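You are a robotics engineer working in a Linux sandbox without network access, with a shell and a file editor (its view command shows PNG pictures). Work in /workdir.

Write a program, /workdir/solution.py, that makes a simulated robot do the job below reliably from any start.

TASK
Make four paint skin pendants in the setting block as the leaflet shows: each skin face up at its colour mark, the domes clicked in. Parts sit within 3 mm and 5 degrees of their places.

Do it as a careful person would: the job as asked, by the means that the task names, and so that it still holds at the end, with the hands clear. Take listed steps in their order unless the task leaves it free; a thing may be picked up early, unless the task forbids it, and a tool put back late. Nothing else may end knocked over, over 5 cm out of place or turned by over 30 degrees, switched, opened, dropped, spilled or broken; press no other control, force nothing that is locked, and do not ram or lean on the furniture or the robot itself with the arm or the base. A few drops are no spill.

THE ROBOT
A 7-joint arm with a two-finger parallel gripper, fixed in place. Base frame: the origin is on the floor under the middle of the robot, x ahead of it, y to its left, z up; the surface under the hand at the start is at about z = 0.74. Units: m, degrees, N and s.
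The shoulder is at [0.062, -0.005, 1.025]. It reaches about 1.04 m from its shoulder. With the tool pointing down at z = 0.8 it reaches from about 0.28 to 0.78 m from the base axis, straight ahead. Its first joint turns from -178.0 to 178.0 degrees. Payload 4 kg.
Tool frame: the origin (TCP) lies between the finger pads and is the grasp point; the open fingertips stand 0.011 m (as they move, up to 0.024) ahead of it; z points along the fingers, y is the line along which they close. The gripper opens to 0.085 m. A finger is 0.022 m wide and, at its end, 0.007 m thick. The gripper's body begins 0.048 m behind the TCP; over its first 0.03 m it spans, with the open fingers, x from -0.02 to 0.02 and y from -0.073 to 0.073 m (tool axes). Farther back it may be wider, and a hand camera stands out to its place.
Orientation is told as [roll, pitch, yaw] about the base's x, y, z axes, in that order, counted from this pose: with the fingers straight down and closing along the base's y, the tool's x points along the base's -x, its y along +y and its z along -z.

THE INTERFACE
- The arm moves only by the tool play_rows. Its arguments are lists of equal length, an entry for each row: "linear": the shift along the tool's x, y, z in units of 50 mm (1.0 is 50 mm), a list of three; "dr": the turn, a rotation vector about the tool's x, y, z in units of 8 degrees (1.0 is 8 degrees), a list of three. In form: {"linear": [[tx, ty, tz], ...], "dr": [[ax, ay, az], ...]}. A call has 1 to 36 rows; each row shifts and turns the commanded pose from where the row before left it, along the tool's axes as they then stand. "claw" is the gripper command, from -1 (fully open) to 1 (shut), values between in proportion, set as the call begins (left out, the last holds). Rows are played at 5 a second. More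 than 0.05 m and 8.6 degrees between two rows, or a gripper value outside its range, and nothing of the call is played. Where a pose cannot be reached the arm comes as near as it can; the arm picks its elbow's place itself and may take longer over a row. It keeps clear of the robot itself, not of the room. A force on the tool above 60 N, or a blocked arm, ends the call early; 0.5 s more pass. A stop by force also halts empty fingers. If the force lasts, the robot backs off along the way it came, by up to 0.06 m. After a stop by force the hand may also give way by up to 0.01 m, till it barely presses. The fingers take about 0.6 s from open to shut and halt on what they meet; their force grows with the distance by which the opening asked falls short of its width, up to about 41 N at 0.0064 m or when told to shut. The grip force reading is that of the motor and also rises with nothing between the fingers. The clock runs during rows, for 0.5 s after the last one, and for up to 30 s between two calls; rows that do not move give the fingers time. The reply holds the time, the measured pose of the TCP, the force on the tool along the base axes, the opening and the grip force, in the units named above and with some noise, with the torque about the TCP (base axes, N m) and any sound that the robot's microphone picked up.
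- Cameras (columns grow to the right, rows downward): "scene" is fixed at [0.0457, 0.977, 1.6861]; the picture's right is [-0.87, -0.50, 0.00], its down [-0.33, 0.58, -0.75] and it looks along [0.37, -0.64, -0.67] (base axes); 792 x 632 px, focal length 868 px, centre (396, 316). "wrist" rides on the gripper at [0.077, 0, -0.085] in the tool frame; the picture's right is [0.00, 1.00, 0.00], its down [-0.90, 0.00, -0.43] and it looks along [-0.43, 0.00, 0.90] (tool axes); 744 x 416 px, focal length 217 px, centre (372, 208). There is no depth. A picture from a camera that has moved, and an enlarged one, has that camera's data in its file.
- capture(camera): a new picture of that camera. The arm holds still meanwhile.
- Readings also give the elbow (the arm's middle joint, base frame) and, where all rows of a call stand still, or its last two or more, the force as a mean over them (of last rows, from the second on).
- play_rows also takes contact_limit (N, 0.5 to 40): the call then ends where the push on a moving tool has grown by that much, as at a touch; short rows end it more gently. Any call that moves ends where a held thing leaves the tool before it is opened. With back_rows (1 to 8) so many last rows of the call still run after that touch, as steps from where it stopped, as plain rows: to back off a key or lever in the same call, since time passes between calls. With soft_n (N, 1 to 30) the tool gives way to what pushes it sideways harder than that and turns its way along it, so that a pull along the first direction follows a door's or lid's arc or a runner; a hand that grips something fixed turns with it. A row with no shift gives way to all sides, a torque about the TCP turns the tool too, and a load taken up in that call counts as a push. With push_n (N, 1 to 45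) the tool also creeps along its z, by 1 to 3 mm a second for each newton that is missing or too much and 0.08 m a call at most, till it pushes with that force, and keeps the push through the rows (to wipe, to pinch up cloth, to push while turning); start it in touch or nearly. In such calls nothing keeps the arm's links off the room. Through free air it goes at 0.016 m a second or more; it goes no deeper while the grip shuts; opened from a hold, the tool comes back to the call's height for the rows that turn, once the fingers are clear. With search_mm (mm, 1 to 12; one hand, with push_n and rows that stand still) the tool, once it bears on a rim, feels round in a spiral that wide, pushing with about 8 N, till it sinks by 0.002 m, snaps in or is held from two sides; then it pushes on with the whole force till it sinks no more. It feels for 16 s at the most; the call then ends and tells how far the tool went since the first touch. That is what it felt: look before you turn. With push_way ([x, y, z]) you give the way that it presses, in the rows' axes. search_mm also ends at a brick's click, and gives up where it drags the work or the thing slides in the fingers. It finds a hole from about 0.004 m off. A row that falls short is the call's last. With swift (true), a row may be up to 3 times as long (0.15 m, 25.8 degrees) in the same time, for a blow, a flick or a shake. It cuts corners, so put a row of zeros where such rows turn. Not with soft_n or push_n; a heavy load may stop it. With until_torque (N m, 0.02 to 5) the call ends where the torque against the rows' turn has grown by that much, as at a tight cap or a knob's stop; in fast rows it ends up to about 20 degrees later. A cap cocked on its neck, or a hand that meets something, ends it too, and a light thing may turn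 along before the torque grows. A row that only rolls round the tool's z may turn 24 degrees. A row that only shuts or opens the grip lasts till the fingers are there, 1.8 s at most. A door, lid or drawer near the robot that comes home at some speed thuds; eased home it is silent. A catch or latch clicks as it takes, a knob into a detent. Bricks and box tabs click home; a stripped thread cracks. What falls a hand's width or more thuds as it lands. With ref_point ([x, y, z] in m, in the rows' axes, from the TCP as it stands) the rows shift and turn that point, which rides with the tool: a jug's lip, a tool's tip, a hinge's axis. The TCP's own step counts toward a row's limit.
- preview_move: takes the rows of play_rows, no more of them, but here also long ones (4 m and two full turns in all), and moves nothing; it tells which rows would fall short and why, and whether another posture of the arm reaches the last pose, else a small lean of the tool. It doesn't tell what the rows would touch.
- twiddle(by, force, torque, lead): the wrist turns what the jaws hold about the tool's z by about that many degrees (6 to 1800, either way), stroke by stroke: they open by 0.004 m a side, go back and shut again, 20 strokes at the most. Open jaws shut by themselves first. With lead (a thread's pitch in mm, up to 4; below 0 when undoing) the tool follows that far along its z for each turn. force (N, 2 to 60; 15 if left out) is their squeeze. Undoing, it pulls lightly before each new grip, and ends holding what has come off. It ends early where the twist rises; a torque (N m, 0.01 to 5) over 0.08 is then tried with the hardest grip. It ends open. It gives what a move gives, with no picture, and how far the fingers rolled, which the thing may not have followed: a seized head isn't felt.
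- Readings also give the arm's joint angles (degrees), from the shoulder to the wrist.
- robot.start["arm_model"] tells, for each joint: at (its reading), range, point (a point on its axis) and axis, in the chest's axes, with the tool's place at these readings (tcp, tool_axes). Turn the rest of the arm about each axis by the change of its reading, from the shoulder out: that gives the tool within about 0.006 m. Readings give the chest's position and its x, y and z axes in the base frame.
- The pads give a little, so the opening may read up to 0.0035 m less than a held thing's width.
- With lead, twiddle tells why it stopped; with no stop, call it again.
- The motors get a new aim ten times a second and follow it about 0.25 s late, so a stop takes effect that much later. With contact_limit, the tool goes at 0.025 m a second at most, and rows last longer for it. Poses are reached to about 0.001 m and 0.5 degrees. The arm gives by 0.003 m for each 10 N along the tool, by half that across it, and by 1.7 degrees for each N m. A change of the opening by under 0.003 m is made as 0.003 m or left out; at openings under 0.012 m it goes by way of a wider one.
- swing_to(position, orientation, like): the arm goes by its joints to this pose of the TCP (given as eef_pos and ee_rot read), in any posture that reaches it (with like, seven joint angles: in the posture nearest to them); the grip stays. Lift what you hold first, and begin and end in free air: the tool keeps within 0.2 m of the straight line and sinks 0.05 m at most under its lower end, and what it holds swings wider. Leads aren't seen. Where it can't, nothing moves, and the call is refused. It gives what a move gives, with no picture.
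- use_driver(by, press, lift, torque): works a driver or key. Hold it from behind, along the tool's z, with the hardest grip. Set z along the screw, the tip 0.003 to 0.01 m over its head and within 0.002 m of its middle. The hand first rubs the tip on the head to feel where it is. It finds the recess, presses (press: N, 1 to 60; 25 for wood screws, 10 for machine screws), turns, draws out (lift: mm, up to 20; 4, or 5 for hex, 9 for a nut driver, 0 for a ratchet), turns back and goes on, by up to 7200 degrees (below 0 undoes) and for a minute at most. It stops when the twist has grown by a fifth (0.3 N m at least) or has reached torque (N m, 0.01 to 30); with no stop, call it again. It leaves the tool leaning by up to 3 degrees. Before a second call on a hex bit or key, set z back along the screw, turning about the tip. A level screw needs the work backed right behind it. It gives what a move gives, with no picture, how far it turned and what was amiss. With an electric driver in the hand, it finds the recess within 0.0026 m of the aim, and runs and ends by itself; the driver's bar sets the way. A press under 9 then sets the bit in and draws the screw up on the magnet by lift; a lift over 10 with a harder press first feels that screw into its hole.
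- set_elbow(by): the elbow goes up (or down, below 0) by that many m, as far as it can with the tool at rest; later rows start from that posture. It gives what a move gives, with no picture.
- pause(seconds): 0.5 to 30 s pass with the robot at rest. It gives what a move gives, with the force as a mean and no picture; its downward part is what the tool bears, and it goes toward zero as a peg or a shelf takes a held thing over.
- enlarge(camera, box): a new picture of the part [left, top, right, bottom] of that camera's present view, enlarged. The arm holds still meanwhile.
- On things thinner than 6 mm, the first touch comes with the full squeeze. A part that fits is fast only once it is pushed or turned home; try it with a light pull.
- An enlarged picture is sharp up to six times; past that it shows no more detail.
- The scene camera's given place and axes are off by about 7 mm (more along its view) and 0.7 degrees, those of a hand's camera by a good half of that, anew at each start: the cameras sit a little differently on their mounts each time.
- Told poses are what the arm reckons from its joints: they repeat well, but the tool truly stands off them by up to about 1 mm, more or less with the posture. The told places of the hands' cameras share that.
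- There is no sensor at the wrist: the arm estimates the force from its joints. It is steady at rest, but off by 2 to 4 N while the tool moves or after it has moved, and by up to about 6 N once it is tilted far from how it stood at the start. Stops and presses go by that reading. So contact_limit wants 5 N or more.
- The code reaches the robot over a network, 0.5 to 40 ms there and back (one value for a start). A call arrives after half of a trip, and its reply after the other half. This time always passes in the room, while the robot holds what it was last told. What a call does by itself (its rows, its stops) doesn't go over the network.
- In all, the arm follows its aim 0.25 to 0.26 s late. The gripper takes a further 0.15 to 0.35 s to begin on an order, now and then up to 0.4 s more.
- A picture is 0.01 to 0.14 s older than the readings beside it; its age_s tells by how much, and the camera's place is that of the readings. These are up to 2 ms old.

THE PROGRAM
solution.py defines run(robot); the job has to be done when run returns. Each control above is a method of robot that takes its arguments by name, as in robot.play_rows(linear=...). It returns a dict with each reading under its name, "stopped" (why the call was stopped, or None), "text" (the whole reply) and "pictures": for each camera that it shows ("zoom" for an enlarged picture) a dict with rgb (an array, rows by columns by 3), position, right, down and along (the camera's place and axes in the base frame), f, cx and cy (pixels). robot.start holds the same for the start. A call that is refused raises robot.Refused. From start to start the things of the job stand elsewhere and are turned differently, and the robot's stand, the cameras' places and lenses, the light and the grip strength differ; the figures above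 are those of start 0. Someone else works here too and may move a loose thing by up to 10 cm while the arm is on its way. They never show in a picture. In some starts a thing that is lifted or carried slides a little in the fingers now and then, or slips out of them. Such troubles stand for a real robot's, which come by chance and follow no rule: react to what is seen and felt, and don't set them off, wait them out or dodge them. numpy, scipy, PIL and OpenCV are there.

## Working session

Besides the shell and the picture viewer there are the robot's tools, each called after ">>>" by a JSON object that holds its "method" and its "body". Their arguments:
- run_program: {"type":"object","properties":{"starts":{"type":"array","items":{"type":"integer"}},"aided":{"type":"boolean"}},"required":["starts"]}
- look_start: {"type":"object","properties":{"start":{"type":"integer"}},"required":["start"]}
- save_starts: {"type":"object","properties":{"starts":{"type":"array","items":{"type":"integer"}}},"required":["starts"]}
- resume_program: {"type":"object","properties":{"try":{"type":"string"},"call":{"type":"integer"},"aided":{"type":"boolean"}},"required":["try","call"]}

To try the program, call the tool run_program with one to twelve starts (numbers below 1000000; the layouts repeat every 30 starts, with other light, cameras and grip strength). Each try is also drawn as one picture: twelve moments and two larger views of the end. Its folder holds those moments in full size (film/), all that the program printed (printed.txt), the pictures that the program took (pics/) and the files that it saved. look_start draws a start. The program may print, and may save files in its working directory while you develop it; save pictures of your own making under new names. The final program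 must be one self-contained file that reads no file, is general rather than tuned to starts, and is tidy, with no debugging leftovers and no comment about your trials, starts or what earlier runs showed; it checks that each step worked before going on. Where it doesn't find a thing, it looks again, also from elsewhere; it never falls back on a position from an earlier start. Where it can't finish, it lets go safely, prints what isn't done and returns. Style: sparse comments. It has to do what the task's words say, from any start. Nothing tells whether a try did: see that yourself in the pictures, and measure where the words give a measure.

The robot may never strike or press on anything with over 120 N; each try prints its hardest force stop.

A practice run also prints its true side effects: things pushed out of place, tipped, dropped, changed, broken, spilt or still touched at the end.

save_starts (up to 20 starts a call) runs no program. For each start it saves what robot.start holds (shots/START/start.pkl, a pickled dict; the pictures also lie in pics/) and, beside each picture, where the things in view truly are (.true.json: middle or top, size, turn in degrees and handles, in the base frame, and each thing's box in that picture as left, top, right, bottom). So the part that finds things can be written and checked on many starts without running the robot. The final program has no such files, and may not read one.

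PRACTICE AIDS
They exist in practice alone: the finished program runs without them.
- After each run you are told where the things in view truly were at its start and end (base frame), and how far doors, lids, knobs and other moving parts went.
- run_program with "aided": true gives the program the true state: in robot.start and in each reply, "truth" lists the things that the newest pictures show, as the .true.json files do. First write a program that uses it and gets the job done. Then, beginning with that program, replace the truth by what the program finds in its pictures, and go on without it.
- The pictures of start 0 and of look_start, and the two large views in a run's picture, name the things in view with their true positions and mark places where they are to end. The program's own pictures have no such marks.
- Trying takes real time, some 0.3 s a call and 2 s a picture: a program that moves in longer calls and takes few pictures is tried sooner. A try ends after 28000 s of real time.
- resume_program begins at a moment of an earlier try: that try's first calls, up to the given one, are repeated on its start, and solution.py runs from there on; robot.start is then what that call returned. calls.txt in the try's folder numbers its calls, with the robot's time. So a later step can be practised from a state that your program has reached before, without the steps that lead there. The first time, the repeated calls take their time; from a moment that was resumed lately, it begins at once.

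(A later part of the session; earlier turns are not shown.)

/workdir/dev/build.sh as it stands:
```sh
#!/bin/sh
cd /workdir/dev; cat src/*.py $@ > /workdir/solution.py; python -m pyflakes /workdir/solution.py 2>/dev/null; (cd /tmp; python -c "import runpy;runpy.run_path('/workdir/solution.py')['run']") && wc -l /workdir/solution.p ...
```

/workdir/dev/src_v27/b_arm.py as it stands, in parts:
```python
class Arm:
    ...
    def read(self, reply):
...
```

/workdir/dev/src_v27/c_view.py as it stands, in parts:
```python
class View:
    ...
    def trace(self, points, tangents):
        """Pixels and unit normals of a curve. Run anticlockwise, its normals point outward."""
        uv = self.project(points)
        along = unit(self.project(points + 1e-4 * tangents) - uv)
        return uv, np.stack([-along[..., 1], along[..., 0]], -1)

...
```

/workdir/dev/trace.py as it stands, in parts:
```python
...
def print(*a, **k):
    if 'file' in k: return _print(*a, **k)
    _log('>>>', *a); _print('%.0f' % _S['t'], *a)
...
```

View /workdir/dev/m1.png

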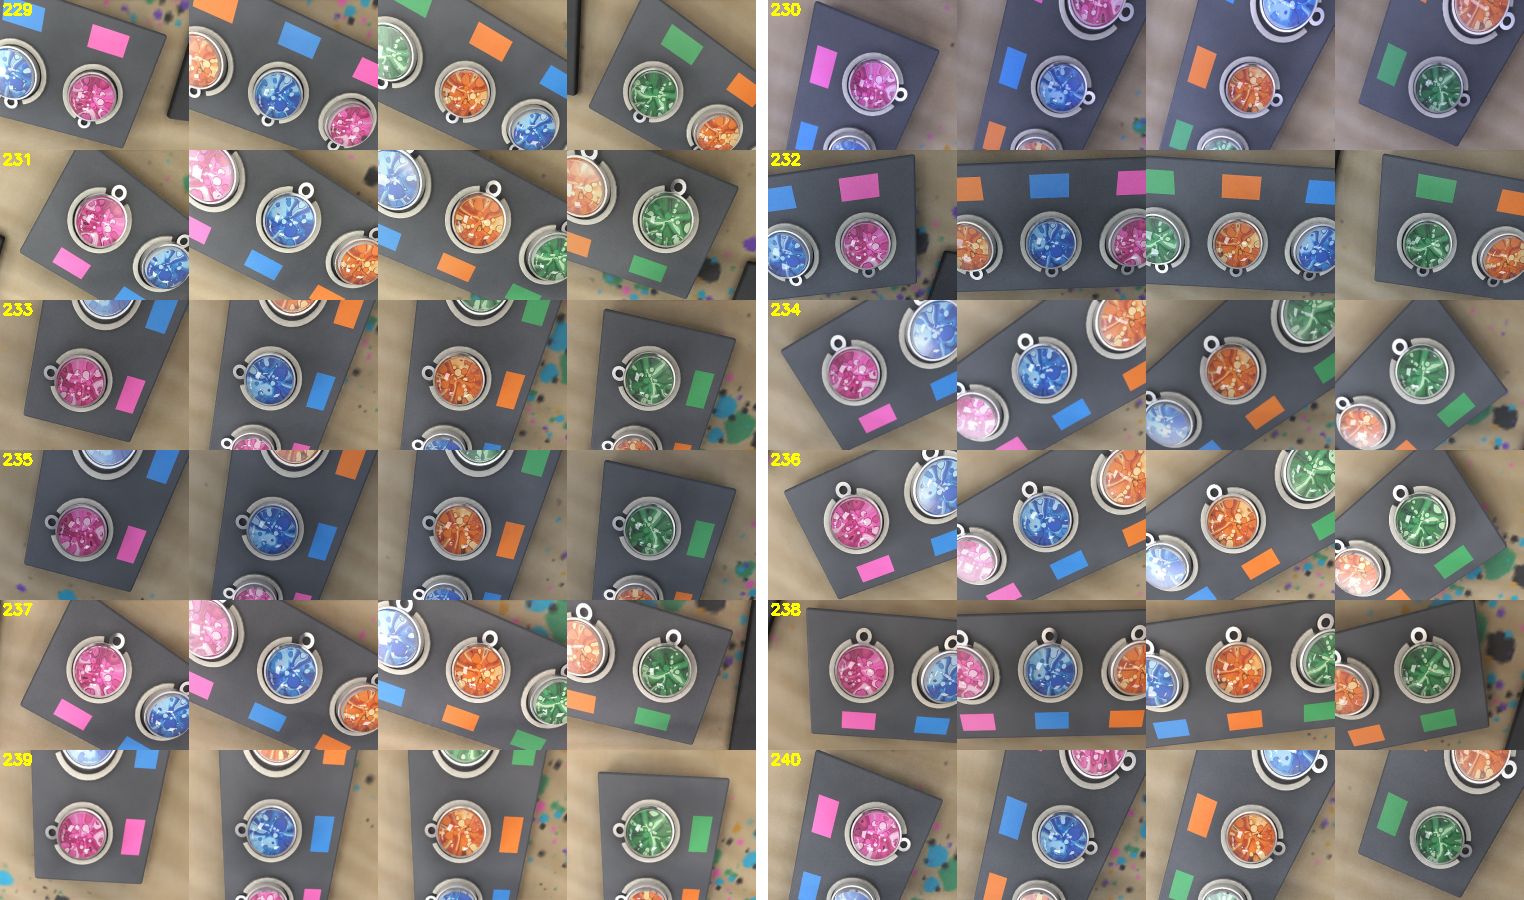

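>>> {"method": "run_program", "body": {"starts": [1229,1232], "aided": true}}

```text
start 1229: the program ran to its end; ended at 830 s after 708 calls; force stops 0; side effects: none; picture: runs/046_start1229/film.png
truly, at the start (base frame, m): setting block middle [0.62, 0.146, 0.753], turned 82.0 degrees; pendant tray middle [0.617, 0.348, 0.754], turned -78.0 degrees; pink paint skin disc middle [0.687, -0.043, 0.76], turned -90.0 degrees; pendant tray middle [0.601, 0.424, 0.754], turned -78.0 degrees; blue paint skin disc middle [0.622, -0.105, 0.76], turned -90.0 degrees; pendant tray middle [0.641, 0.504, 0.751], turned 46.0 degrees; orange paint skin disc middle [0.687, -0.105, 0.76], turned -90.0 degrees; pendant tray middle [0.714, 0.397, 0.754], turned -169.0 degrees; green paint skin disc middle [0.622, -0.043, 0.76], turned -90.0 degrees; clear dome middle [0.622, -0.168, 0.755], turned -90.0 degrees; clear dome middle [0.651, -0.219, 0.755], turned -117.0 degrees; clear dome middle [0.687, -0.168, 0.755], turned -90.0 degrees; clear dome middle [0.728, -0.225, 0.755], turned -130.0 degrees; paint skin board middle [0.657, -0.133, 0.749], turned -90.0 degrees
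truly, at the end (base frame, m): setting block middle [0.62, 0.146, 0.753], turned 82.0 degrees; pendant tray middle [0.596, 0.063, 0.769], turned 81.0 degrees; pendant tray middle [0.604, 0.12, 0.769], turned 82.0 degrees; pendant tray middle [0.621, 0.235, 0.769], turned 82.0 degrees; pendant tray middle [0.613, 0.177, 0.769], turned 82.0 degrees; clear dome middle [0.6, 0.062, 0.776], turned -84.0 degrees; clear dome middle [0.617, 0.177, 0.776], turned -103.0 degrees; clear dome middle [0.608, 0.119, 0.776], turned -84.0 degrees; clear dome middle [0.626, 0.234, 0.776], turned -124.0 degrees; paint skin board middle [0.657, -0.133, 0.749], turned -90.0 degrees; pendant tray board middle [0.645, 0.4, 0.744], turned -78.0 degrees; pendant leaflet middle [0.892, 0.213, 0.873], turned -78.0 degrees
830 end, 708 calls, real 345 s

start 1232: the program ran to its end; ended at 875 s after 773 calls; force stops 0; side effects: none; picture: runs/046_start1232/film.png
truly, at the start (base frame, m): setting block middle [0.637, 0.199, 0.753], turned 109.0 degrees; pendant tray middle [0.605, 0.549, 0.754], turned -167.0 degrees; pink paint skin disc middle [0.62, 0.01, 0.76], turned -89.0 degrees; pendant tray middle [0.595, 0.459, 0.754], turned 30.0 degrees; blue paint skin disc middle [0.556, -0.054, 0.76], turned -89.0 degrees; pendant tray middle [0.67, 0.477, 0.754], turned -149.0 degrees; orange paint skin disc middle [0.621, -0.052, 0.76], turned -89.0 degrees; pendant tray middle [0.596, 0.38, 0.754], turned -63.0 degrees; green paint skin disc middle [0.555, 0.008, 0.76], turned -89.0 degrees; clear dome middle [0.57, -0.104, 0.755], turned -177.0 degrees; clear dome middle [0.559, -0.178, 0.755], turned -89.0 degrees; clear dome middle [0.623, -0.115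, 0.755], turned -89.0 degrees; clear dome middle [0.677, -0.186, 0.752], turned 133.0 degrees; paint skin board middle [0.592, -0.081, 0.749], turned -89.0 degrees
truly, at the end (base frame, m): setting block middle [0.637, 0.199, 0.753], turned 109.0 degrees; pendant tray middle [0.599, 0.278, 0.769], turned 109.0 degrees; pendant tray middle [0.636, 0.168, 0.769], turned 108.0 degrees; pendant tray middle [0.617, 0.223, 0.769], turned 108.0 degrees; pendant tray middle [0.654, 0.113, 0.769], turned 108.0 degrees; clear dome middle [0.64, 0.169, 0.776], turned -151.0 degrees; clear dome middle [0.621, 0.225, 0.776], turned -48.0 degrees; clear dome middle [0.658, 0.114, 0.776], turned -62.0 degrees; clear dome middle [0.603, 0.28, 0.776], turned -167.0 degrees; paint skin board middle [0.592, -0.081, 0.749], turned -89.0 degrees; pendant leaflet middle [0.901, 0.199, 0.873], turned -93.0 degrees; pendant tray board middle [0.623, 0.459, 0.744], turned -85.0 degrees
196 Pendant 1, tray: a tray is no longer where it was.
708 Pendant 2, click: the dome did not click.
876 end, 773 calls, real 361 s
```

```bash
cd /workdir/dev; cat > d1.py <<'E'
import glob,re,numpy as np
V=lambda l,k=0: np.array([float(x) for x in re.findall(r'\[([^\]]*)\]',l)[k].split()])
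A=[];C=[]
for run in sorted(glob.glob('/workdir/runs/03[47]_*')+glob.glob('/workdir/runs/04[046]_*')+glob.glob('/workdir/runs/029_*')):
    L=open(run+'/trace.txt').read().split('\n'); kind=None; seat=None
    for k,l in enumerate(L):
        if ' plan_grip ' in l: kind=l.split()[3]; seat=None
        if ' check_held base' in l: hz=V(l)[2]
        if 'bring seat' in l and kind=='dome': seat=V(l); n=0
        if '! stopped in row' in l and seat is not None: n+=1
        if 'let_go at' in l and seat is not None:
            m=V(l)-seat; t=[x for x in L[k+1:k+5] if '! stopped' in x]
            A.append((m[2],hz,n,(V(t[0])[2]-seat[2]-12.8-23.8) if t else np.nan))
            if n>1 or m[2]>1.7: print(run[-12:],l.split()[1],'miss',m.round(1),'held z',hz,'touches',n)
            seat=None
A=np.array(A); print(len(A)); print(np.nanpercentile(A,[0,5,50,95,100],axis=0).round(2))
E
python d1.py; n=$(grep "did not click" ../runs/046_start1232/trace.txt | awk '{print substr($2,2)}'); awk -v A=$((n-40)) -v B=$((n+14)) '{n=substr($2,2)+0; if(n>=A&&n<=B) print}' ../runs/046_start1232/trace.txt | grep -v "  check_held" | cut -c1-150
```

```text
029_start119 #655 miss [ -2.5 100.3 -20.7] held z 25.2 touches 4
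034_start124 #511 miss [0.2 0.4 2. ] held z 26.3 touches 1
034_start129 #687 miss [-0.2  0.4  1.9] held z 27.1 touches 1
037_start212 #628 miss [-0.5 -0.3  2. ] held z 26.5 touches 1
037_start213 #674 miss [ 0.7 -0.3  2.1] held z 26.7 touches 1
165
[[-20.7   25.2    1.     0.6 ]
 [  0.2   26.4    1.     0.7 ]
 [  0.7   27.1    1.     1.2 ]
 [  1.5   27.98   1.     1.9 ]
 [  2.1   30.9    4.     2.2 ]]
 662.5 #581 take_step =========== 0 [4, 2, 2, 2]
 662.5 #581 plan_grip dome lean 0 slant 0 spin 3 h 3.4
 667.0 #585   grip dome [ 568.8 -103.9  748. ] tilt 0.1 sc 0.73 sh 0.96  d [0.3 0.3 0. ] dt 0.1
 673.3 #591 check_held base [-0.5  0.  26.5] axis [ 0.5 -0.2] gap 29.9 
 678.6 #594 see_block True nest 1 [638.2 169.1 762.5] yaw 108.5
 678.6 #595   bring tray [637.5 169.2 762.9] tilt 0.6 sc 0.59 sh 0.86  d [-0.7  0.2  0.3] dt 0.6
 678.6 #596 check_held base [-0.4  0.  26.5] axis [ 0.6 -0.2] gap 29.9 
 678.6 #596 bring seat [637.5 169.2 768.9]
 684.7 #598    ! stopped in row 21:  [638.2 168.4 796.8] [-1.0, -1.3, 1.3] 0.0299
 685.7 #599 let_go at [638.  168.5 770.3] spin 2 lean 0.6
 689.4 #601 take_step =========== 1 [4, 3, 2, 2]
 695.6 #605    ! stopped in row 12:  [638.5 169.9 807.7] [-1.3, 0.0, 1.3] 0.0
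 700.7 #611 see_block True nest 1 [637.9 169.  762.7] yaw 108.5
 707.7 #620   review tray [638.1 168.3 762.8] tilt 0.4 sc 0.65 sh 0.83  d [ 0.2 -0.7  0.1] dt 0.4
 707.7 #620 review loop -0.1
 707.7 #620 askew None
 707.7 #620 >>> Pendant 2, click: the dome did not click.
 707.7 #620 take_step =========== 1 [4, 3, 2, 2]
 716.3 #624    ! stopped in row 12:  [638.1 167.7 807.4] [-1.3, -1.2, 1.8] 0.0
 721.3 #631    !  ['heard: snap'] [638.9 167.5 805.9] [-5.2, -1.7, 19.5] 0.0
 723.3 #633 take_step =========== 1 [4, 4, 2, 2]
 723.3 #633 plan_grip dome lean 0 slant 0 spin -3 h 3.4
```

```bash
cd /workdir; python - <<'E'
for s,a,b in ((1232,585,640),(1229,630,690)):
    L=[l.split() for l in open(f'/workdir/runs/045_start{s}/calls.txt')]
    t=0;o=[]
    for l in L:
        if a<=int(l[0])<=b: o.append('%s:%.1f%s'%(l[0],float(l[1])-t,l[3][:2]))
        t=float(l[1])
    print(s,' '.join(o))
E
cat > solution.py <<'E'
def run(robot):
    s = robot.start
    print(s["eef_pos"], s["ee_rot"], s["contact_force"], s["finger_gap"], s.get("stopped"))
    t = robot.capture(camera="wrist")["truth"]; t = t["things"] if isinstance(t, dict) else t
    for x in t:
        if "dome" in x["name"]: print(x["name"], x["centre"], x["tilt"])
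E
```

```text
1232 585:0.8pl 586:2.0pl 587:1.0pa 588:3.2pl 589:3.9pl 590:1.1pl 591:1.7pl 592:1.3pl 593:1.1pl 594:1.0pa 595:0.0en 596:1.3pl 597:1.0pa 598:0.1en 599:1.3pl 600:1.0pa 601:0.0en 602:2.7pl 603:1.7pl 604:1.0pa 605:0.1en 606:0.7pl 607:2.2pl 608:0.9pl 609:1.5pl 610:1.0pa 611:0.0en 612:4.8pl 613:1.0pa 614:0.0en 615:0.1en 616:0.2en 617:1.5pl 618:4.9pl 619:1.0pa 620:1.1pl 621:1.3pl 622:1.3pl 623:1.1pl 624:1.1pa 625:3.1pl 626:0.7pl 627:0.8pl 628:0.7pl 629:0.7pl 630:0.7pl 631:0.7pl 632:0.7pl 633:1.3pl 634:0.7pl 635:1.4pl 636:2.7pl 637:1.0pa 638:0.0en 639:0.8pl 640:2.1pl
1229 630:1.3pl 631:1.0pa 632:0.0en 633:2.8pl 634:1.9pl 635:1.0pa 636:0.0en 637:0.7pl 638:2.3pl 639:0.9pl 640:1.5pl 641:1.0pa 642:0.0en 643:3.7pl 644:1.1pa 645:0.0en 646:0.0en 647:0.2en 648:1.8pl 649:4.8pl 650:1.0pa 651:1.4pl 652:1.3pl 653:1.3pl 654:1.1pl 655:1.0pa 656:3.2pl 657:0.7pl 658:0.7pl 659:0.7pl 660:0.7pl 661:0.7pl 662:0.7pl 663:1.3pl 664:0.7pl 665:1.5pl 666:3.2pl 667:1.0pa 668:0.0en 669:0.8pl 670:2.2pl 671:1.3pl 672:1.6pl 673:1.0pa 674:0.0en 675:5.7pl 676:1.0pa 677:0.0en 678:0.1en 679:0.1en 680:1.5pl 681:4.6pl 682:1.0pa 683:1.4pl 684:1.3pl 685:1.3pl 686:1.2pl 687:1.0pa 688:3.0pl 689:0.7pl 690:0.7pl
```

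```bash
cd /workdir/dev; ./build.sh; wc -l ../solution.py; md5sum ../solution.py; diff -r src src_v27 && echo same; python -m py_compile ../solution.py && echo ok; grep -n -i -E "truth|open\(|pickle|imwrite|\.save\(|start ?[0-9]|trial|debug" ../solution.py
```

```text
1613 /workdir/solution.py
1613 ../solution.py
308d310c1511d11f9769faa18c058c9b  ../solution.py
same
ok
650:            trial = copy.copy(best)
651:            trial.base, trial.axis = best.base + jolt[:3], turn(lean_of(best.axis)) @ axis_of(jolt[3:])
652:            best = max(best, trial.refine(views, spread), key=lambda part: part.share)
```

>>> {"method": "run_program", "body": {"starts": [1241,1242,1243,1244,1245,1246,1247,1248,1249,1250,1251,1252], "aided": false}}

```text
start 1241: the program ran to its end; ended at 730 s after 632 calls; force stops 0; side effects: none; picture: runs/047_start1241/film.png
truly, at the start (base frame, m): setting block middle [0.414, -0.428, 0.753], turned -39.0 degrees; pendant tray middle [0.505, -0.246, 0.753], turned 173.0 degrees; pink paint skin disc middle [0.314, -0.587, 0.76], turned -135.0 degrees; pendant tray middle [0.695, -0.222, 0.754], turned -176.0 degrees; blue paint skin disc middle [0.224, -0.585, 0.76], turned -135.0 degrees; pendant tray middle [0.583, -0.381, 0.751], turned 38.0 degrees; orange paint skin disc middle [0.27, -0.631, 0.76], turned -135.0 degrees; pendant tray middle [0.642, -0.164, 0.754], turned 1.0 degrees; green paint skin disc middle [0.268, -0.541, 0.76], turned -135.0 degrees; clear dome middle [0.179, -0.629, 0.755], turned -135.0 degrees; clear dome middle [0.148, -0.665, 0.755], turned 26.0 degrees; clear dome middle [0.225, -0.675, 0.755], turned -135.0 degrees; clear dome middle [0.16, -0.728, 0.755], turned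 155.0 degrees; paint skin board middle [0.229, -0.629, 0.749], turned -135.0 degrees; pendant tray board middle [0.604, -0.255, 0.744], turned -135.0 degrees; pendant leaflet middle [0.596, -0.678, 0.873], turned -135.0 degrees
truly, at the end (base frame, m): setting block middle [0.414, -0.428, 0.753], turned -39.0 degrees; pendant tray middle [0.401, -0.4, 0.769], turned -39.0 degrees; pendant tray middle [0.489, -0.474, 0.769], turned -39.0 degrees; pendant tray middle [0.356, -0.363, 0.769], turned -39.0 degrees; pendant tray middle [0.446, -0.437, 0.769], turned -39.0 degrees; clear dome middle [0.353, -0.366, 0.776], turned 178.0 degrees; clear dome middle [0.443, -0.44, 0.776], turned -21.0 degrees; clear dome middle [0.398, -0.403, 0.776], turned 171.0 degrees; clear dome middle [0.486, -0.477, 0.776], turned 107.0 degrees; pendant tray board middle [0.604, -0.255, 0.744], turned -135.0 degrees; paint skin board middle [0.229, -0.629, 0.749], turned -135.0 degrees; pendant leaflet middle [0.596, -0.678, 0.873], turned -135.0 degrees

start 1242: the program ran to its end; ended at 872 s after 734 calls; force stops 0; side effects: none; picture: runs/047_start1242/film.png
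truly, at the start (base frame, m): setting block middle [0.618, 0.153, 0.753], turned -128.0 degrees; pendant tray middle [0.604, 0.396, 0.754], turned 30.0 degrees; pink paint skin disc middle [0.688, -0.039, 0.76], turned -93.0 degrees; pendant tray middle [0.586, 0.47, 0.754], turned 91.0 degrees; blue paint skin disc middle [0.62, -0.097, 0.76], turned -93.0 degrees; pendant tray middle [0.72, 0.333, 0.754], turned 150.0 degrees; orange paint skin disc middle [0.685, -0.101, 0.76], turned -93.0 degrees; pendant tray middle [0.707, 0.47, 0.754], turned 179.0 degrees; green paint skin disc middle [0.624, -0.036, 0.76], turned -93.0 degrees; clear dome middle [0.575, -0.127, 0.753], turned 167.0 degrees; clear dome middle [0.614, -0.221, 0.755], turned -93.0 degrees; clear dome middle [0.733, -0.113, 0.753], turned -84.0 degrees; clear dome middle [0.721, -0.234, 0.755], turned 57.0 degrees; paint skin board middle [0.654, -0.127, 0.749], turned -93.0 degrees
truly, at the end (base frame, m): setting block middle [0.618, 0.153, 0.753], turned -128.0 degrees; pendant tray middle [0.646, 0.169, 0.769], turned -128.0 degrees; pendant tray middle [0.611, 0.123, 0.769], turned -128.0 degrees; pendant tray middle [0.682, 0.215, 0.769], turned -128.0 degrees; pendant tray middle [0.576, 0.077, 0.769], turned -129.0 degrees; clear dome middle [0.678, 0.217, 0.776], turned 146.0 degrees; clear dome middle [0.608, 0.125, 0.776], turned -108.0 degrees; clear dome middle [0.643, 0.171, 0.776], turned -113.0 degrees; clear dome middle [0.572, 0.079, 0.776], turned -175.0 degrees; paint skin board middle [0.654, -0.127, 0.749], turned -93.0 degrees; pendant tray board middle [0.659, 0.398, 0.744], turned -89.0 degrees; pendant leaflet middle [0.923, 0.184, 0.873], turned -103.0 degrees
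Pendant 1, tray: a tray is no longer where it was.

start 1243: the program ran to its end; ended at 882 s after 734 calls; force stops 0; side effects: none; picture: runs/047_start1243/film.png
truly, at the start (base frame, m): setting block middle [0.514, 0.227, 0.753], turned -176.0 degrees; pendant tray middle [0.482, 0.411, 0.751], turned 55.0 degrees; pink paint skin disc middle [0.587, 0.007, 0.76], turned -90.0 degrees; pendant tray middle [0.597, 0.532, 0.754], turned -172.0 degrees; blue paint skin disc middle [0.522, -0.055, 0.76], turned -90.0 degrees; pendant tray middle [0.622, 0.455, 0.754], turned -151.0 degrees; orange paint skin disc middle [0.587, -0.055, 0.76], turned -90.0 degrees; pendant tray middle [0.501, 0.489, 0.754], turned -162.0 degrees; green paint skin disc middle [0.522, 0.007, 0.76], turned -90.0 degrees; clear dome middle [0.515, -0.134, 0.755], turned 43.0 degrees; clear dome middle [0.508, -0.2, 0.755], turned -64.0 degrees; clear dome middle [0.587, -0.118, 0.755], turned -90.0 degrees; clear dome middle [0.591, -0.212, 0.754], turned 68.0 degrees; paint skin board middle [0.557, -0.083, 0.749], turned -90.0 degrees
truly, at the end (base frame, m): setting block middle [0.514, 0.227, 0.753], turned -176.0 degrees; pendant tray middle [0.603, 0.221, 0.769], turned -176.0 degrees; pendant tray middle [0.43, 0.208, 0.769], turned -176.0 degrees; pendant tray middle [0.545, 0.217, 0.769], turned -176.0 degrees; pendant tray middle [0.487, 0.213, 0.769], turned -176.0 degrees; green paint skin disc middle [0.428, 0.212, 0.768], turned 4.0 degrees; clear dome middle [0.545, 0.222, 0.776], turned 151.0 degrees; clear dome middle [0.487, 0.218, 0.776], turned 53.0 degrees; clear dome middle [0.603, 0.226, 0.776], turned 19.0 degrees; clear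 dome middle [0.429, 0.213, 0.776], turned -171.0 degrees; pendant tray board middle [0.564, 0.439, 0.744], turned -88.0 degrees; pendant leaflet middle [0.777, 0.184, 0.873], turned -90.0 degrees; paint skin board middle [0.557, -0.083, 0.749], turned -90.0 degrees

start 1244: the program ran to its end; ended at 924 s after 790 calls; force stops 0; side effects: none; picture: runs/047_start1244/film.png
truly, at the start (base frame, m): setting block middle [0.657, 0.194, 0.753], turned 66.0 degrees; pendant tray middle [0.535, 0.397, 0.754], turned 154.0 degrees; pink paint skin disc middle [0.637, 0.007, 0.76], turned -90.0 degrees; pendant tray middle [0.631, 0.55, 0.753], turned 163.0 degrees; blue paint skin disc middle [0.572, -0.055, 0.76], turned -90.0 degrees; pendant tray middle [0.656, 0.414, 0.754], turned -174.0 degrees; orange paint skin disc middle [0.637, -0.055, 0.76], turned -90.0 degrees; pendant tray middle [0.682, 0.476, 0.752], turned 177.0 degrees; green paint skin disc middle [0.572, 0.007, 0.76], turned -90.0 degrees; clear dome middle [0.572, -0.118, 0.755], turned -90.0 degrees; clear dome middle [0.558, -0.176, 0.755], turned 180.0 degrees; clear dome middle [0.686, -0.154, 0.753], turned -11.0 degrees; clear dome middle [0.637, -0.179, 0.755], turned -90.0 degrees; paint skin board middle [0.607, -0.083, 0.749], turned -90.0 degrees
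truly, at the end (base frame, m): setting block middle [0.657, 0.194, 0.753], turned 66.0 degrees; pendant tray middle [0.611, 0.12, 0.769], turned 66.0 degrees; pendant tray middle [0.683, 0.279, 0.769], turned 66.0 degrees; pendant tray middle [0.635, 0.173, 0.769], turned 66.0 degrees; orange paint skin disc middle [0.664, 0.224, 0.768], turned -104.0 degrees; pendant tray middle [0.659, 0.226, 0.769], turned 66.0 degrees; clear dome middle [0.615, 0.118, 0.776], turned -94.0 degrees; clear dome middle [0.686, 0.278, 0.776], turned 178.0 degrees; clear dome middle [0.639, 0.171, 0.776], turned -54.0 degrees; clear dome middle [0.663, 0.224, 0.776], turned -100.0 degrees; paint skin board middle [0.607, -0.083, 0.749], turned -90.0 degrees; pendant leaflet middle [0.901, 0.166, 0.873], turned -84.0 degrees; pendant tray board middle [0.603, 0.453, 0.744], turned -94.0 degrees
Pendant 1, dome: the dome does not go in.

start 1245: the program ran to its end; ended at 833 s after 736 calls; force stops 0; side effects: none; picture: runs/047_start1245/film.png
truly, at the start (base frame, m): setting block middle [0.51, 0.2, 0.753], turned -80.0 degrees; pendant tray middle [0.551, 0.412, 0.754], turned -124.0 degrees; pink paint skin disc middle [0.585, 0.017, 0.76], turned -91.0 degrees; pendant tray middle [0.535, 0.492, 0.754], turned -173.0 degrees; blue paint skin disc middle [0.519, -0.044, 0.76], turned -91.0 degrees; pendant tray middle [0.638, 0.411, 0.75], turned -164.0 degrees; orange paint skin disc middle [0.584, -0.045, 0.76], turned -91.0 degrees; pendant tray middle [0.61, 0.508, 0.754], turned -115.0 degrees; green paint skin disc middle [0.52, 0.018, 0.76], turned -91.0 degrees; clear dome middle [0.498, -0.114, 0.755], turned -84.0 degrees; clear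 dome middle [0.485, -0.167, 0.755], turned -15.0 degrees; clear dome middle [0.609, -0.107, 0.755], turned 72.0 degrees; clear dome middle [0.608, -0.204, 0.753], turned -116.0 degrees; pendant tray board middle [0.552, 0.461, 0.744], turned -86.0 degrees
truly, at the end (base frame, m): setting block middle [0.51, 0.2, 0.753], turned -80.0 degrees; pendant tray middle [0.508, 0.289, 0.769], turned -80.0 degrees; pendant tray middle [0.528, 0.175, 0.769], turned -80.0 degrees; pendant tray middle [0.519, 0.231, 0.769], turned -80.0 degrees; pendant tray middle [0.539, 0.117, 0.769], turned -80.0 degrees; green paint skin disc middle [0.536, 0.116, 0.768], turned -82.0 degrees; clear dome middle [0.514, 0.23, 0.776], turned -46.0 degrees; clear dome middle [0.524, 0.174, 0.776], turned 20.0 degrees; clear dome middle [0.504, 0.288, 0.776], turned 74.0 degrees; clear dome middle [0.535, 0.116, 0.776], turned -22.0 degrees; paint skin board middle [0.554, -0.072, 0.749], turned -91.0 degrees; pendant tray board middle [0.552, 0.461, 0.744], turned -86.0 degrees; pendant leaflet middle [0.838, 0.203, 0.873], turned -79.0 degrees
Pendant 1, dome: a dome is no longer where it was.

start 1246: the program ran to its end; ended at 891 s after 761 calls; force stops 0; side effects: none; picture: runs/047_start1246/film.png
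truly, at the start (base frame, m): setting block middle [0.562, 0.254, 0.753], turned -44.0 degrees; pendant tray middle [0.688, 0.506, 0.751], turned 50.0 degrees; pink paint skin disc middle [0.621, 0.051, 0.76], turned -86.0 degrees; pendant tray middle [0.583, 0.428, 0.754], turned 133.0 degrees; blue paint skin disc middle [0.56, -0.015, 0.76], turned -86.0 degrees; pendant tray middle [0.658, 0.431, 0.754], turned -87.0 degrees; orange paint skin disc middle [0.625, -0.011, 0.76], turned -86.0 degrees; pendant tray middle [0.656, 0.58, 0.754], turned -62.0 degrees; green paint skin disc middle [0.556, 0.047, 0.76], turned -86.0 degrees; clear dome middle [0.533, -0.09, 0.755], turned 62.0 degrees; clear dome middle [0.569, -0.139, 0.755], turned -86.0 degrees; clear dome middle [0.579, -0.057, 0.755], turned -177.0 degrees; clear dome middle [0.671, -0.166, 0.753], turned 152.0 degrees; paint skin board middle [0.597, -0.041, 0.749], turned -86.0 degrees; pair of blue shorts middle [0.883, -0.183, 0.773], its own corners (two of the hem, then the upper outer ends) [[0.929, -0.194, 0.741], [0.92, -0.064, 0.741], [0.816, -0.065, 0.746], [0.79, -0.213, 0.742]], the middle of its top edge [0.863, -0.108, 0.741], 18% lying open
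truly, at the end (base frame, m): setting block middle [0.563, 0.254, 0.753], turned -43.0 degrees; pendant tray middle [0.593, 0.244, 0.769], turned -43.0 degrees; pendant tray middle [0.509, 0.324, 0.769], turned -44.0 degrees; pendant tray middle [0.551, 0.284, 0.769], turned -43.0 degrees; pendant tray middle [0.635, 0.204, 0.769], turned -43.0 degrees; clear dome middle [0.548, 0.281, 0.776], turned 116.0 degrees; clear dome middle [0.59, 0.241, 0.776], turned -24.0 degrees; clear dome middle [0.506, 0.321, 0.776], turned -123.0 degrees; clear dome middle [0.632, 0.2, 0.776], turned 165.0 degrees; paint skin board middle [0.597, -0.041, 0.749], turned -86.0 degrees; pendant tray board middle [0.607, 0.497, 0.744], turned -90.0 degrees; pendant leaflet middle [0.863, 0.193, 0.873], turned -82.0 degrees

start 1247: the program ran to its end; ended at 829 s after 727 calls; force stops 0; side effects: none; picture: runs/047_start1247/film.png
truly, at the start (base frame, m): setting block middle [0.58, 0.167, 0.753], turned 147.0 degrees; pendant tray middle [0.595, 0.374, 0.754], turned -14.0 degrees; pink paint skin disc middle [0.637, 0.007, 0.76], turned -90.0 degrees; pendant tray middle [0.584, 0.537, 0.754], turned 122.0 degrees; blue paint skin disc middle [0.572, -0.055, 0.76], turned -90.0 degrees; pendant tray middle [0.626, 0.433, 0.754], turned 93.0 degrees; orange paint skin disc middle [0.637, -0.055, 0.76], turned -90.0 degrees; pendant tray middle [0.654, 0.497, 0.754], turned 116.0 degrees; green paint skin disc middle [0.572, 0.007, 0.76], turned -90.0 degrees; clear dome middle [0.617, -0.146, 0.755], turned -2.0 degrees; clear dome middle [0.544, -0.171, 0.755], turned 44.0 degrees; clear dome middle [0.673, -0.105, 0.755], turned 121.0 degrees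; clear dome middle [0.672, -0.213, 0.753], turned 22.0 degrees; paint skin board middle [0.607, -0.083, 0.749], turned -90.0 degrees; pendant leaflet middle [0.87, 0.224, 0.873], turned -86.0 degrees
truly, at the end (base frame, m): setting block middle [0.581, 0.167, 0.753], turned 147.0 degrees; pendant tray middle [0.647, 0.109, 0.769], turned 146.0 degrees; pendant tray middle [0.502, 0.205, 0.769], turned 146.0 degrees; pendant tray middle [0.599, 0.14, 0.769], turned 146.0 degrees; pendant tray middle [0.55, 0.173, 0.769], turned 146.0 degrees; clear dome middle [0.602, 0.144, 0.776], turned 70.0 degrees; clear dome middle [0.553, 0.177, 0.776], turned 124.0 degrees; clear dome middle [0.65, 0.113, 0.776], turned -176.0 degrees; clear dome middle [0.504, 0.208, 0.776], turned 64.0 degrees; paint skin board middle [0.607, -0.083, 0.749], turned -90.0 degrees; pendant tray board middle [0.606, 0.457, 0.744], turned -95.0 degrees; pendant leaflet middle [0.87, 0.224, 0.873], turned -86.0 degrees

start 1248: the program ran to its end; ended at 795 s after 697 calls; force stops 0; side effects: none; picture: runs/047_start1248/film.png
truly, at the start (base frame, m): setting block middle [0.644, 0.104, 0.753], turned -21.0 degrees; pendant tray middle [0.582, 0.324, 0.75], turned -149.0 degrees; pink paint skin disc middle [0.68, -0.043, 0.76], turned -89.0 degrees; pendant tray middle [0.615, 0.449, 0.754], turned -51.0 degrees; blue paint skin disc middle [0.617, -0.107, 0.76], turned -89.0 degrees; pendant tray middle [0.7, 0.388, 0.754], turned 117.0 degrees; orange paint skin disc middle [0.682, -0.105, 0.76], turned -89.0 degrees; pendant tray middle [0.728, 0.489, 0.754], turned 170.0 degrees; green paint skin disc middle [0.615, -0.045, 0.76], turned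 -89.0 degrees; clear dome middle [0.588, -0.171, 0.755], turned -64.0 degrees; clear dome middle [0.62, -0.231, 0.755], turned -89.0 degrees; clear dome middle [0.654, -0.162, 0.755], turned -140.0 degrees; clear dome middle [0.698, -0.22, 0.755], turned 165.0 degrees
truly, at the end (base frame, m): setting block middle [0.644, 0.104, 0.753], turned -21.0 degrees; pendant tray middle [0.569, 0.148, 0.769], turned -21.0 degrees; pendant tray middle [0.677, 0.106, 0.769], turned -21.0 degrees; pendant tray middle [0.622, 0.126, 0.769], turned -21.0 degrees; pendant tray middle [0.731, 0.086, 0.769], turned -21.0 degrees; clear dome middle [0.567, 0.144, 0.776], turned -51.0 degrees; clear dome middle [0.729, 0.082, 0.776], turned 3.0 degrees; clear dome middle [0.621, 0.122, 0.776], turned -56.0 degrees; clear dome middle [0.675, 0.102, 0.776], turned -111.0 degrees; paint skin board middle [0.652, -0.134, 0.749], turned -89.0 degrees; pendant leaflet middle [0.908, 0.226, 0.873], turned -86.0 degrees; pendant tray board middle [0.667, 0.414, 0.744], turned -101.0 degrees
Pendant 1, dome: a dome slipped from the fingers.

start 1249: the program ran to its end; ended at 864 s after 724 calls; force stops 0; side effects: none; picture: runs/047_start1249/film.png
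truly, at the start (base frame, m): setting block middle [0.604, 0.12, 0.753], turned -176.0 degrees; pendant tray middle [0.621, 0.438, 0.754], turned -90.0 degrees; pink paint skin disc middle [0.687, -0.043, 0.76], turned -90.0 degrees; pendant tray middle [0.71, 0.503, 0.751], turned 55.0 degrees; blue paint skin disc middle [0.622, -0.105, 0.76], turned -90.0 degrees; pendant tray middle [0.728, 0.364, 0.754], turned 3.0 degrees; orange paint skin disc middle [0.687, -0.105, 0.76], turned -90.0 degrees; pendant tray middle [0.588, 0.309, 0.753], turned -49.0 degrees; green paint skin disc middle [0.622, -0.043, 0.76], turned -90.0 degrees; clear dome middle [0.632, -0.162, 0.755], turned -36.0 degrees; clear dome middle [0.579, -0.251, 0.753], turned -92.0 degrees; clear dome middle [0.738, -0.19, 0.752], turned -49.0 degrees; clear dome middle [0.687, -0.229, 0.755], turned -90.0 degrees
truly, at the end (base frame, m): setting block middle [0.604, 0.12, 0.753], turned -176.0 degrees; pendant tray middle [0.577, 0.106, 0.769], turned -176.0 degrees; pendant tray middle [0.519, 0.101, 0.769], turned -176.0 degrees; pendant tray middle [0.635, 0.11, 0.769], turned -176.0 degrees; pendant tray middle [0.693, 0.113, 0.769], turned -176.0 degrees; green paint skin disc middle [0.52, 0.105, 0.768], turned 15.0 degrees; clear dome middle [0.693, 0.118, 0.776], turned 73.0 degrees; clear dome middle [0.519, 0.105, 0.776], turned 16.0 degrees; clear dome middle [0.635, 0.114, 0.776], turned 130.0 degrees; clear dome middle [0.577, 0.11, 0.776], turned -11.0 degrees; paint skin board middle [0.657, -0.133, 0.749], turned -90.0 degrees; pendant tray board middle [0.654, 0.394, 0.744], turned -84.0 degrees; pendant leaflet middle [0.899, 0.17, 0.873], turned -101.0 degrees

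start 1250: the program ran to its end; ended at 966 s after 824 calls; force stops 0; side effects: none; picture: runs/047_start1250/film.png
truly, at the start (base frame, m): setting block middle [0.553, 0.189, 0.753], turned 172.0 degrees; pendant tray middle [0.528, 0.337, 0.754], turned -121.0 degrees; pink paint skin disc middle [0.571, -0.038, 0.76], turned -82.0 degrees; pendant tray middle [0.62, 0.308, 0.752], turned -107.0 degrees; blue paint skin disc middle [0.515, -0.108, 0.76], turned -82.0 degrees; pendant tray middle [0.508, 0.495, 0.753], turned -138.0 degrees; orange paint skin disc middle [0.579, -0.1, 0.76], turned -82.0 degrees; pendant tray middle [0.529, 0.402, 0.754], turned 76.0 degrees; green paint skin disc middle [0.507, -0.047, 0.76], turned -82.0 degrees; clear dome middle [0.489, -0.165, 0.755], turned 97.0 degrees; clear dome middle [0.491, -0.242, 0.754], turned -90.0 degrees; clear dome middle [0.629, -0.1, 0.752], turned -74.0 degrees; clear dome middle [0.64, -0.19, 0.753], turned -163.0 degrees; paint skin board middle [0.553, -0.132, 0.749], turned -82.0 degrees
truly, at the end (base frame, m): setting block middle [0.554, 0.189, 0.753], turned 172.0 degrees; pendant tray middle [0.581, 0.173, 0.769], turned 171.0 degrees; pendant tray middle [0.639, 0.164, 0.769], turned 171.0 degrees; pendant tray middle [0.466, 0.189, 0.769], turned 171.0 degrees; pendant tray middle [0.524, 0.18, 0.769], turned 171.0 degrees; clear dome middle [0.582, 0.177, 0.776], turned -159.0 degrees; clear dome middle [0.467, 0.193, 0.776], turned 107.0 degrees; clear dome middle [0.64, 0.168, 0.776], turned 100.0 degrees; clear dome middle [0.524, 0.185, 0.776], turned 16.0 degrees; pendant tray board middle [0.558, 0.386, 0.744], turned -104.0 degrees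; pendant leaflet middle [0.818, 0.139, 0.873], turned -90.0 degrees; paint skin board middle [0.553, -0.131, 0.749], turned -82.0 degrees
Pendant 1, tray: a tray slipped from the fingers.
Pendant 1, skin: a skin slipped from the fingers.
Pendant 4, dome: a dome slipped from the fingers.

start 1251: the program ran to its end; ended at 790 s after 689 calls; force stops 0; side effects: none; picture: runs/047_start1251/film.png
truly, at the start (base frame, m): setting block middle [0.632, 0.154, 0.753], turned -169.0 degrees; pendant tray middle [0.637, 0.316, 0.754], turned 167.0 degrees; pink paint skin disc middle [0.687, -0.043, 0.76], turned -90.0 degrees; pendant tray middle [0.601, 0.396, 0.754], turned -92.0 degrees; blue paint skin disc middle [0.622, -0.105, 0.76], turned -90.0 degrees; pendant tray middle [0.638, 0.46, 0.752], turned -154.0 degrees; orange paint skin disc middle [0.687, -0.105, 0.76], turned -90.0 degrees; pendant tray middle [0.698, 0.294, 0.754], turned 146.0 degrees; green paint skin disc middle [0.622, -0.043, 0.76], turned -90.0 degrees; clear dome middle [0.591, -0.17, 0.755], turned -163.0 degrees; clear dome middle [0.578, -0.248, 0.753], turned -19.0 degrees; clear dome middle [0.674, -0.155, 0.755], turned -68.0 degrees; clear dome middle [0.68, -0.253, 0.755], turned 53.0 degrees; pendant tray board middle [0.638, 0.361, 0.744], turned -92.0 degrees
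truly, at the end (base frame, m): setting block middle [0.632, 0.154, 0.753], turned -169.0 degrees; pendant tray middle [0.664, 0.148, 0.769], turned -170.0 degrees; pendant tray middle [0.607, 0.137, 0.769], turned -170.0 degrees; pendant tray middle [0.55, 0.126, 0.769], turned -170.0 degrees; pendant tray middle [0.721, 0.158, 0.769], turned -170.0 degrees; green paint skin disc middle [0.55, 0.13, 0.768], turned 17.0 degrees; clear dome middle [0.663, 0.152, 0.776], turned -47.0 degrees; clear dome middle [0.606, 0.141, 0.776], turned 99.0 degrees; clear dome middle [0.72, 0.162, 0.776], turned 48.0 degrees; clear dome middle [0.549, 0.13, 0.776], turned 176.0 degrees; pendant tray board middle [0.638, 0.361, 0.744], turned -92.0 degrees; paint skin board middle [0.657, -0.133, 0.749], turned -90.0 degrees; pendant leaflet middle [0.928, 0.135, 0.873], turned -76.0 degrees
Pendant 3, tray: a tray slipped from the fingers.

start 1252: the program ran to its end; ended at 866 s after 733 calls; force stops 0; side effects: none; picture: runs/047_start1252/film.png
truly, at the start (base frame, m): setting block middle [0.649, 0.144, 0.753], turned -173.0 degrees; pendant tray middle [0.59, 0.477, 0.754], turned -61.0 degrees; pink paint skin disc middle [0.686, -0.046, 0.76], turned -92.0 degrees; pendant tray middle [0.667, 0.426, 0.754], turned -3.0 degrees; blue paint skin disc middle [0.62, -0.106, 0.76], turned -92.0 degrees; pendant tray middle [0.69, 0.352, 0.754], turned -90.0 degrees; orange paint skin disc middle [0.685, -0.108, 0.76], turned -92.0 degrees; pendant tray middle [0.708, 0.496, 0.752], turned -112.0 degrees; green paint skin disc middle [0.621, -0.044, 0.76], turned -92.0 degrees; clear dome middle [0.614, -0.157, 0.755], turned -4.0 degrees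; clear dome middle [0.574, -0.253, 0.754], turned -78.0 degrees; clear dome middle [0.722, -0.161, 0.755], turned -26.0 degrees; clear dome middle [0.681, -0.232, 0.755], turned -92.0 degrees; paint skin board middle [0.654, -0.135, 0.749], turned -92.0 degrees
truly, at the end (base frame, m): setting block middle [0.649, 0.144, 0.753], turned -173.0 degrees; pendant tray middle [0.622, 0.128, 0.769], turned -174.0 degrees; pendant tray middle [0.68, 0.135, 0.769], turned -173.0 degrees; pendant tray middle [0.738, 0.143, 0.769], turned -173.0 degrees; pendant tray middle [0.565, 0.12, 0.769], turned -173.0 degrees; clear dome middle [0.68, 0.139, 0.776], turned 108.0 degrees; clear dome middle [0.565, 0.125, 0.776], turned 39.0 degrees; clear dome middle [0.737, 0.147, 0.776], turned 86.0 degrees; clear dome middle [0.622, 0.132, 0.776], turned 28.0 degrees; paint skin board middle [0.654, -0.135, 0.749], turned -92.0 degrees; pendant tray board middle [0.657, 0.397, 0.744], turned -90.0 degrees; pendant leaflet middle [0.919, 0.191, 0.873], turned -85.0 degrees
Pendant 1, tray: a tray is no longer where it was.
```

```bash
cd /workdir/dev; cat ends.py; cat meas.py; python ends.py 047; md5sum ../solution.py; for d in ../runs/047_start*; do echo $d; cat $d/printed.txt; done
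```

```text
import glob,sys,cv2,numpy as np,os
rows=[]
for run in sorted(glob.glob('/workdir/runs/'+sys.argv[1]+'_*')):
    fs=sorted(glob.glob(run+'/pics/*_zoom.png'),key=lambda f:int(os.path.basename(f).split('_')[0]))[-16:]
    ims=[cv2.resize(cv2.imread(f)[:,110:634],None,fx=.36,fy=.36,interpolation=cv2.INTER_AREA) for f in fs[::4]]
    r=np.hstack(ims); cv2.putText(r,run[-3:],(2,14),0,.5,(0,255,255),2); rows.append(r)
while len(rows)%2: rows.append(rows[0]*0)
cv2.imwrite('m1.png',np.vstack([np.hstack([rows[i],np.full((rows[0].shape[0],12,3),255,np.uint8),rows[i+1]]) for i in range(0,len(rows),2)]))
import numpy as np,sys
def measure(D):
    for s,(b,yaw,domes,ty) in D.items():
        a=np.radians(yaw); R=np.array([[np.cos(a),-np.sin(a)],[np.sin(a),np.cos(a)]])
        nests=np.array(b)+np.array([((i-1.5)*58,8.5) for i in range(4)])@R.T
        d=np.linalg.norm(np.reshape(domes,(4,2))[:,None]-nests,axis=2)
        print(s,'nests',sorted(d.argmin(1).tolist()),'worst mm %.1f'%d.min(1).max(),'worst deg',max(abs((t-yaw+180)%360-180) for t in ty))
if __name__=='__main__': measure({
305:((508,217),14,[479,219,591,247,422,205,535,232],[15,15,14,15]),
306:((563,217),-36,[498,275,592,206,545,241,639,173],[-36,-35,-36,-35]),
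307:((578,90),-104,[594,116,566,3,608,173,580,60],[-104]*4),
308:((594,198),-64,[564,280,640,124,589,228,615,176],[-64]*4),
309:((547,272),24,[465,245,624,315,518,268,571,292],[25,25,25,24]),
310:((608,147),173,[637,135,521,150,694,128,579,142],[172,172,173,172]),
311:((414,-428),-39,[353,-366,443,-441,398,-403,487,-477],[-39]*4),
312:((588,153),-127,[647,218,578,126,612,172,543,78],[-127]*4),
313:((514,227),-176,[545,221,487,218,603,227,429,212],[-176]*4),
314:((657,194),66,[615,118,686,277,639,172,663,225],[66]*4),
315:((510,200),-80,[504,288,524,173,514,230,534,117],[-80]*4),
316:((563,254),-44,[548,281,590,240,506,321,632,201],[-43]*4)})
308d310c1511d11f9769faa18c058c9b  ../solution.py
../runs/047_start1241
../runs/047_start1242
Pendant 1, tray: a tray is no longer where it was.
../runs/047_start1243
../runs/047_start1244
Pendant 1, dome: the dome does not go in.
../runs/047_start1245
Pendant 1, dome: a dome is no longer where it was.
../runs/047_start1246
../runs/047_start1247
../runs/047_start1248
Pendant 1, dome: a dome slipped from the fingers.
../runs/047_start1249
../runs/047_start1250
Pendant 1, tray: a tray slipped from the fingers.
Pendant 1, skin: a skin slipped from the fingers.
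Pendant 4, dome: a dome slipped from the fingers.
../runs/047_start1251
Pendant 3, tray: a tray slipped from the fingers.
../runs/047_start1252
Pendant 1, tray: a tray is no longer where it was.
```

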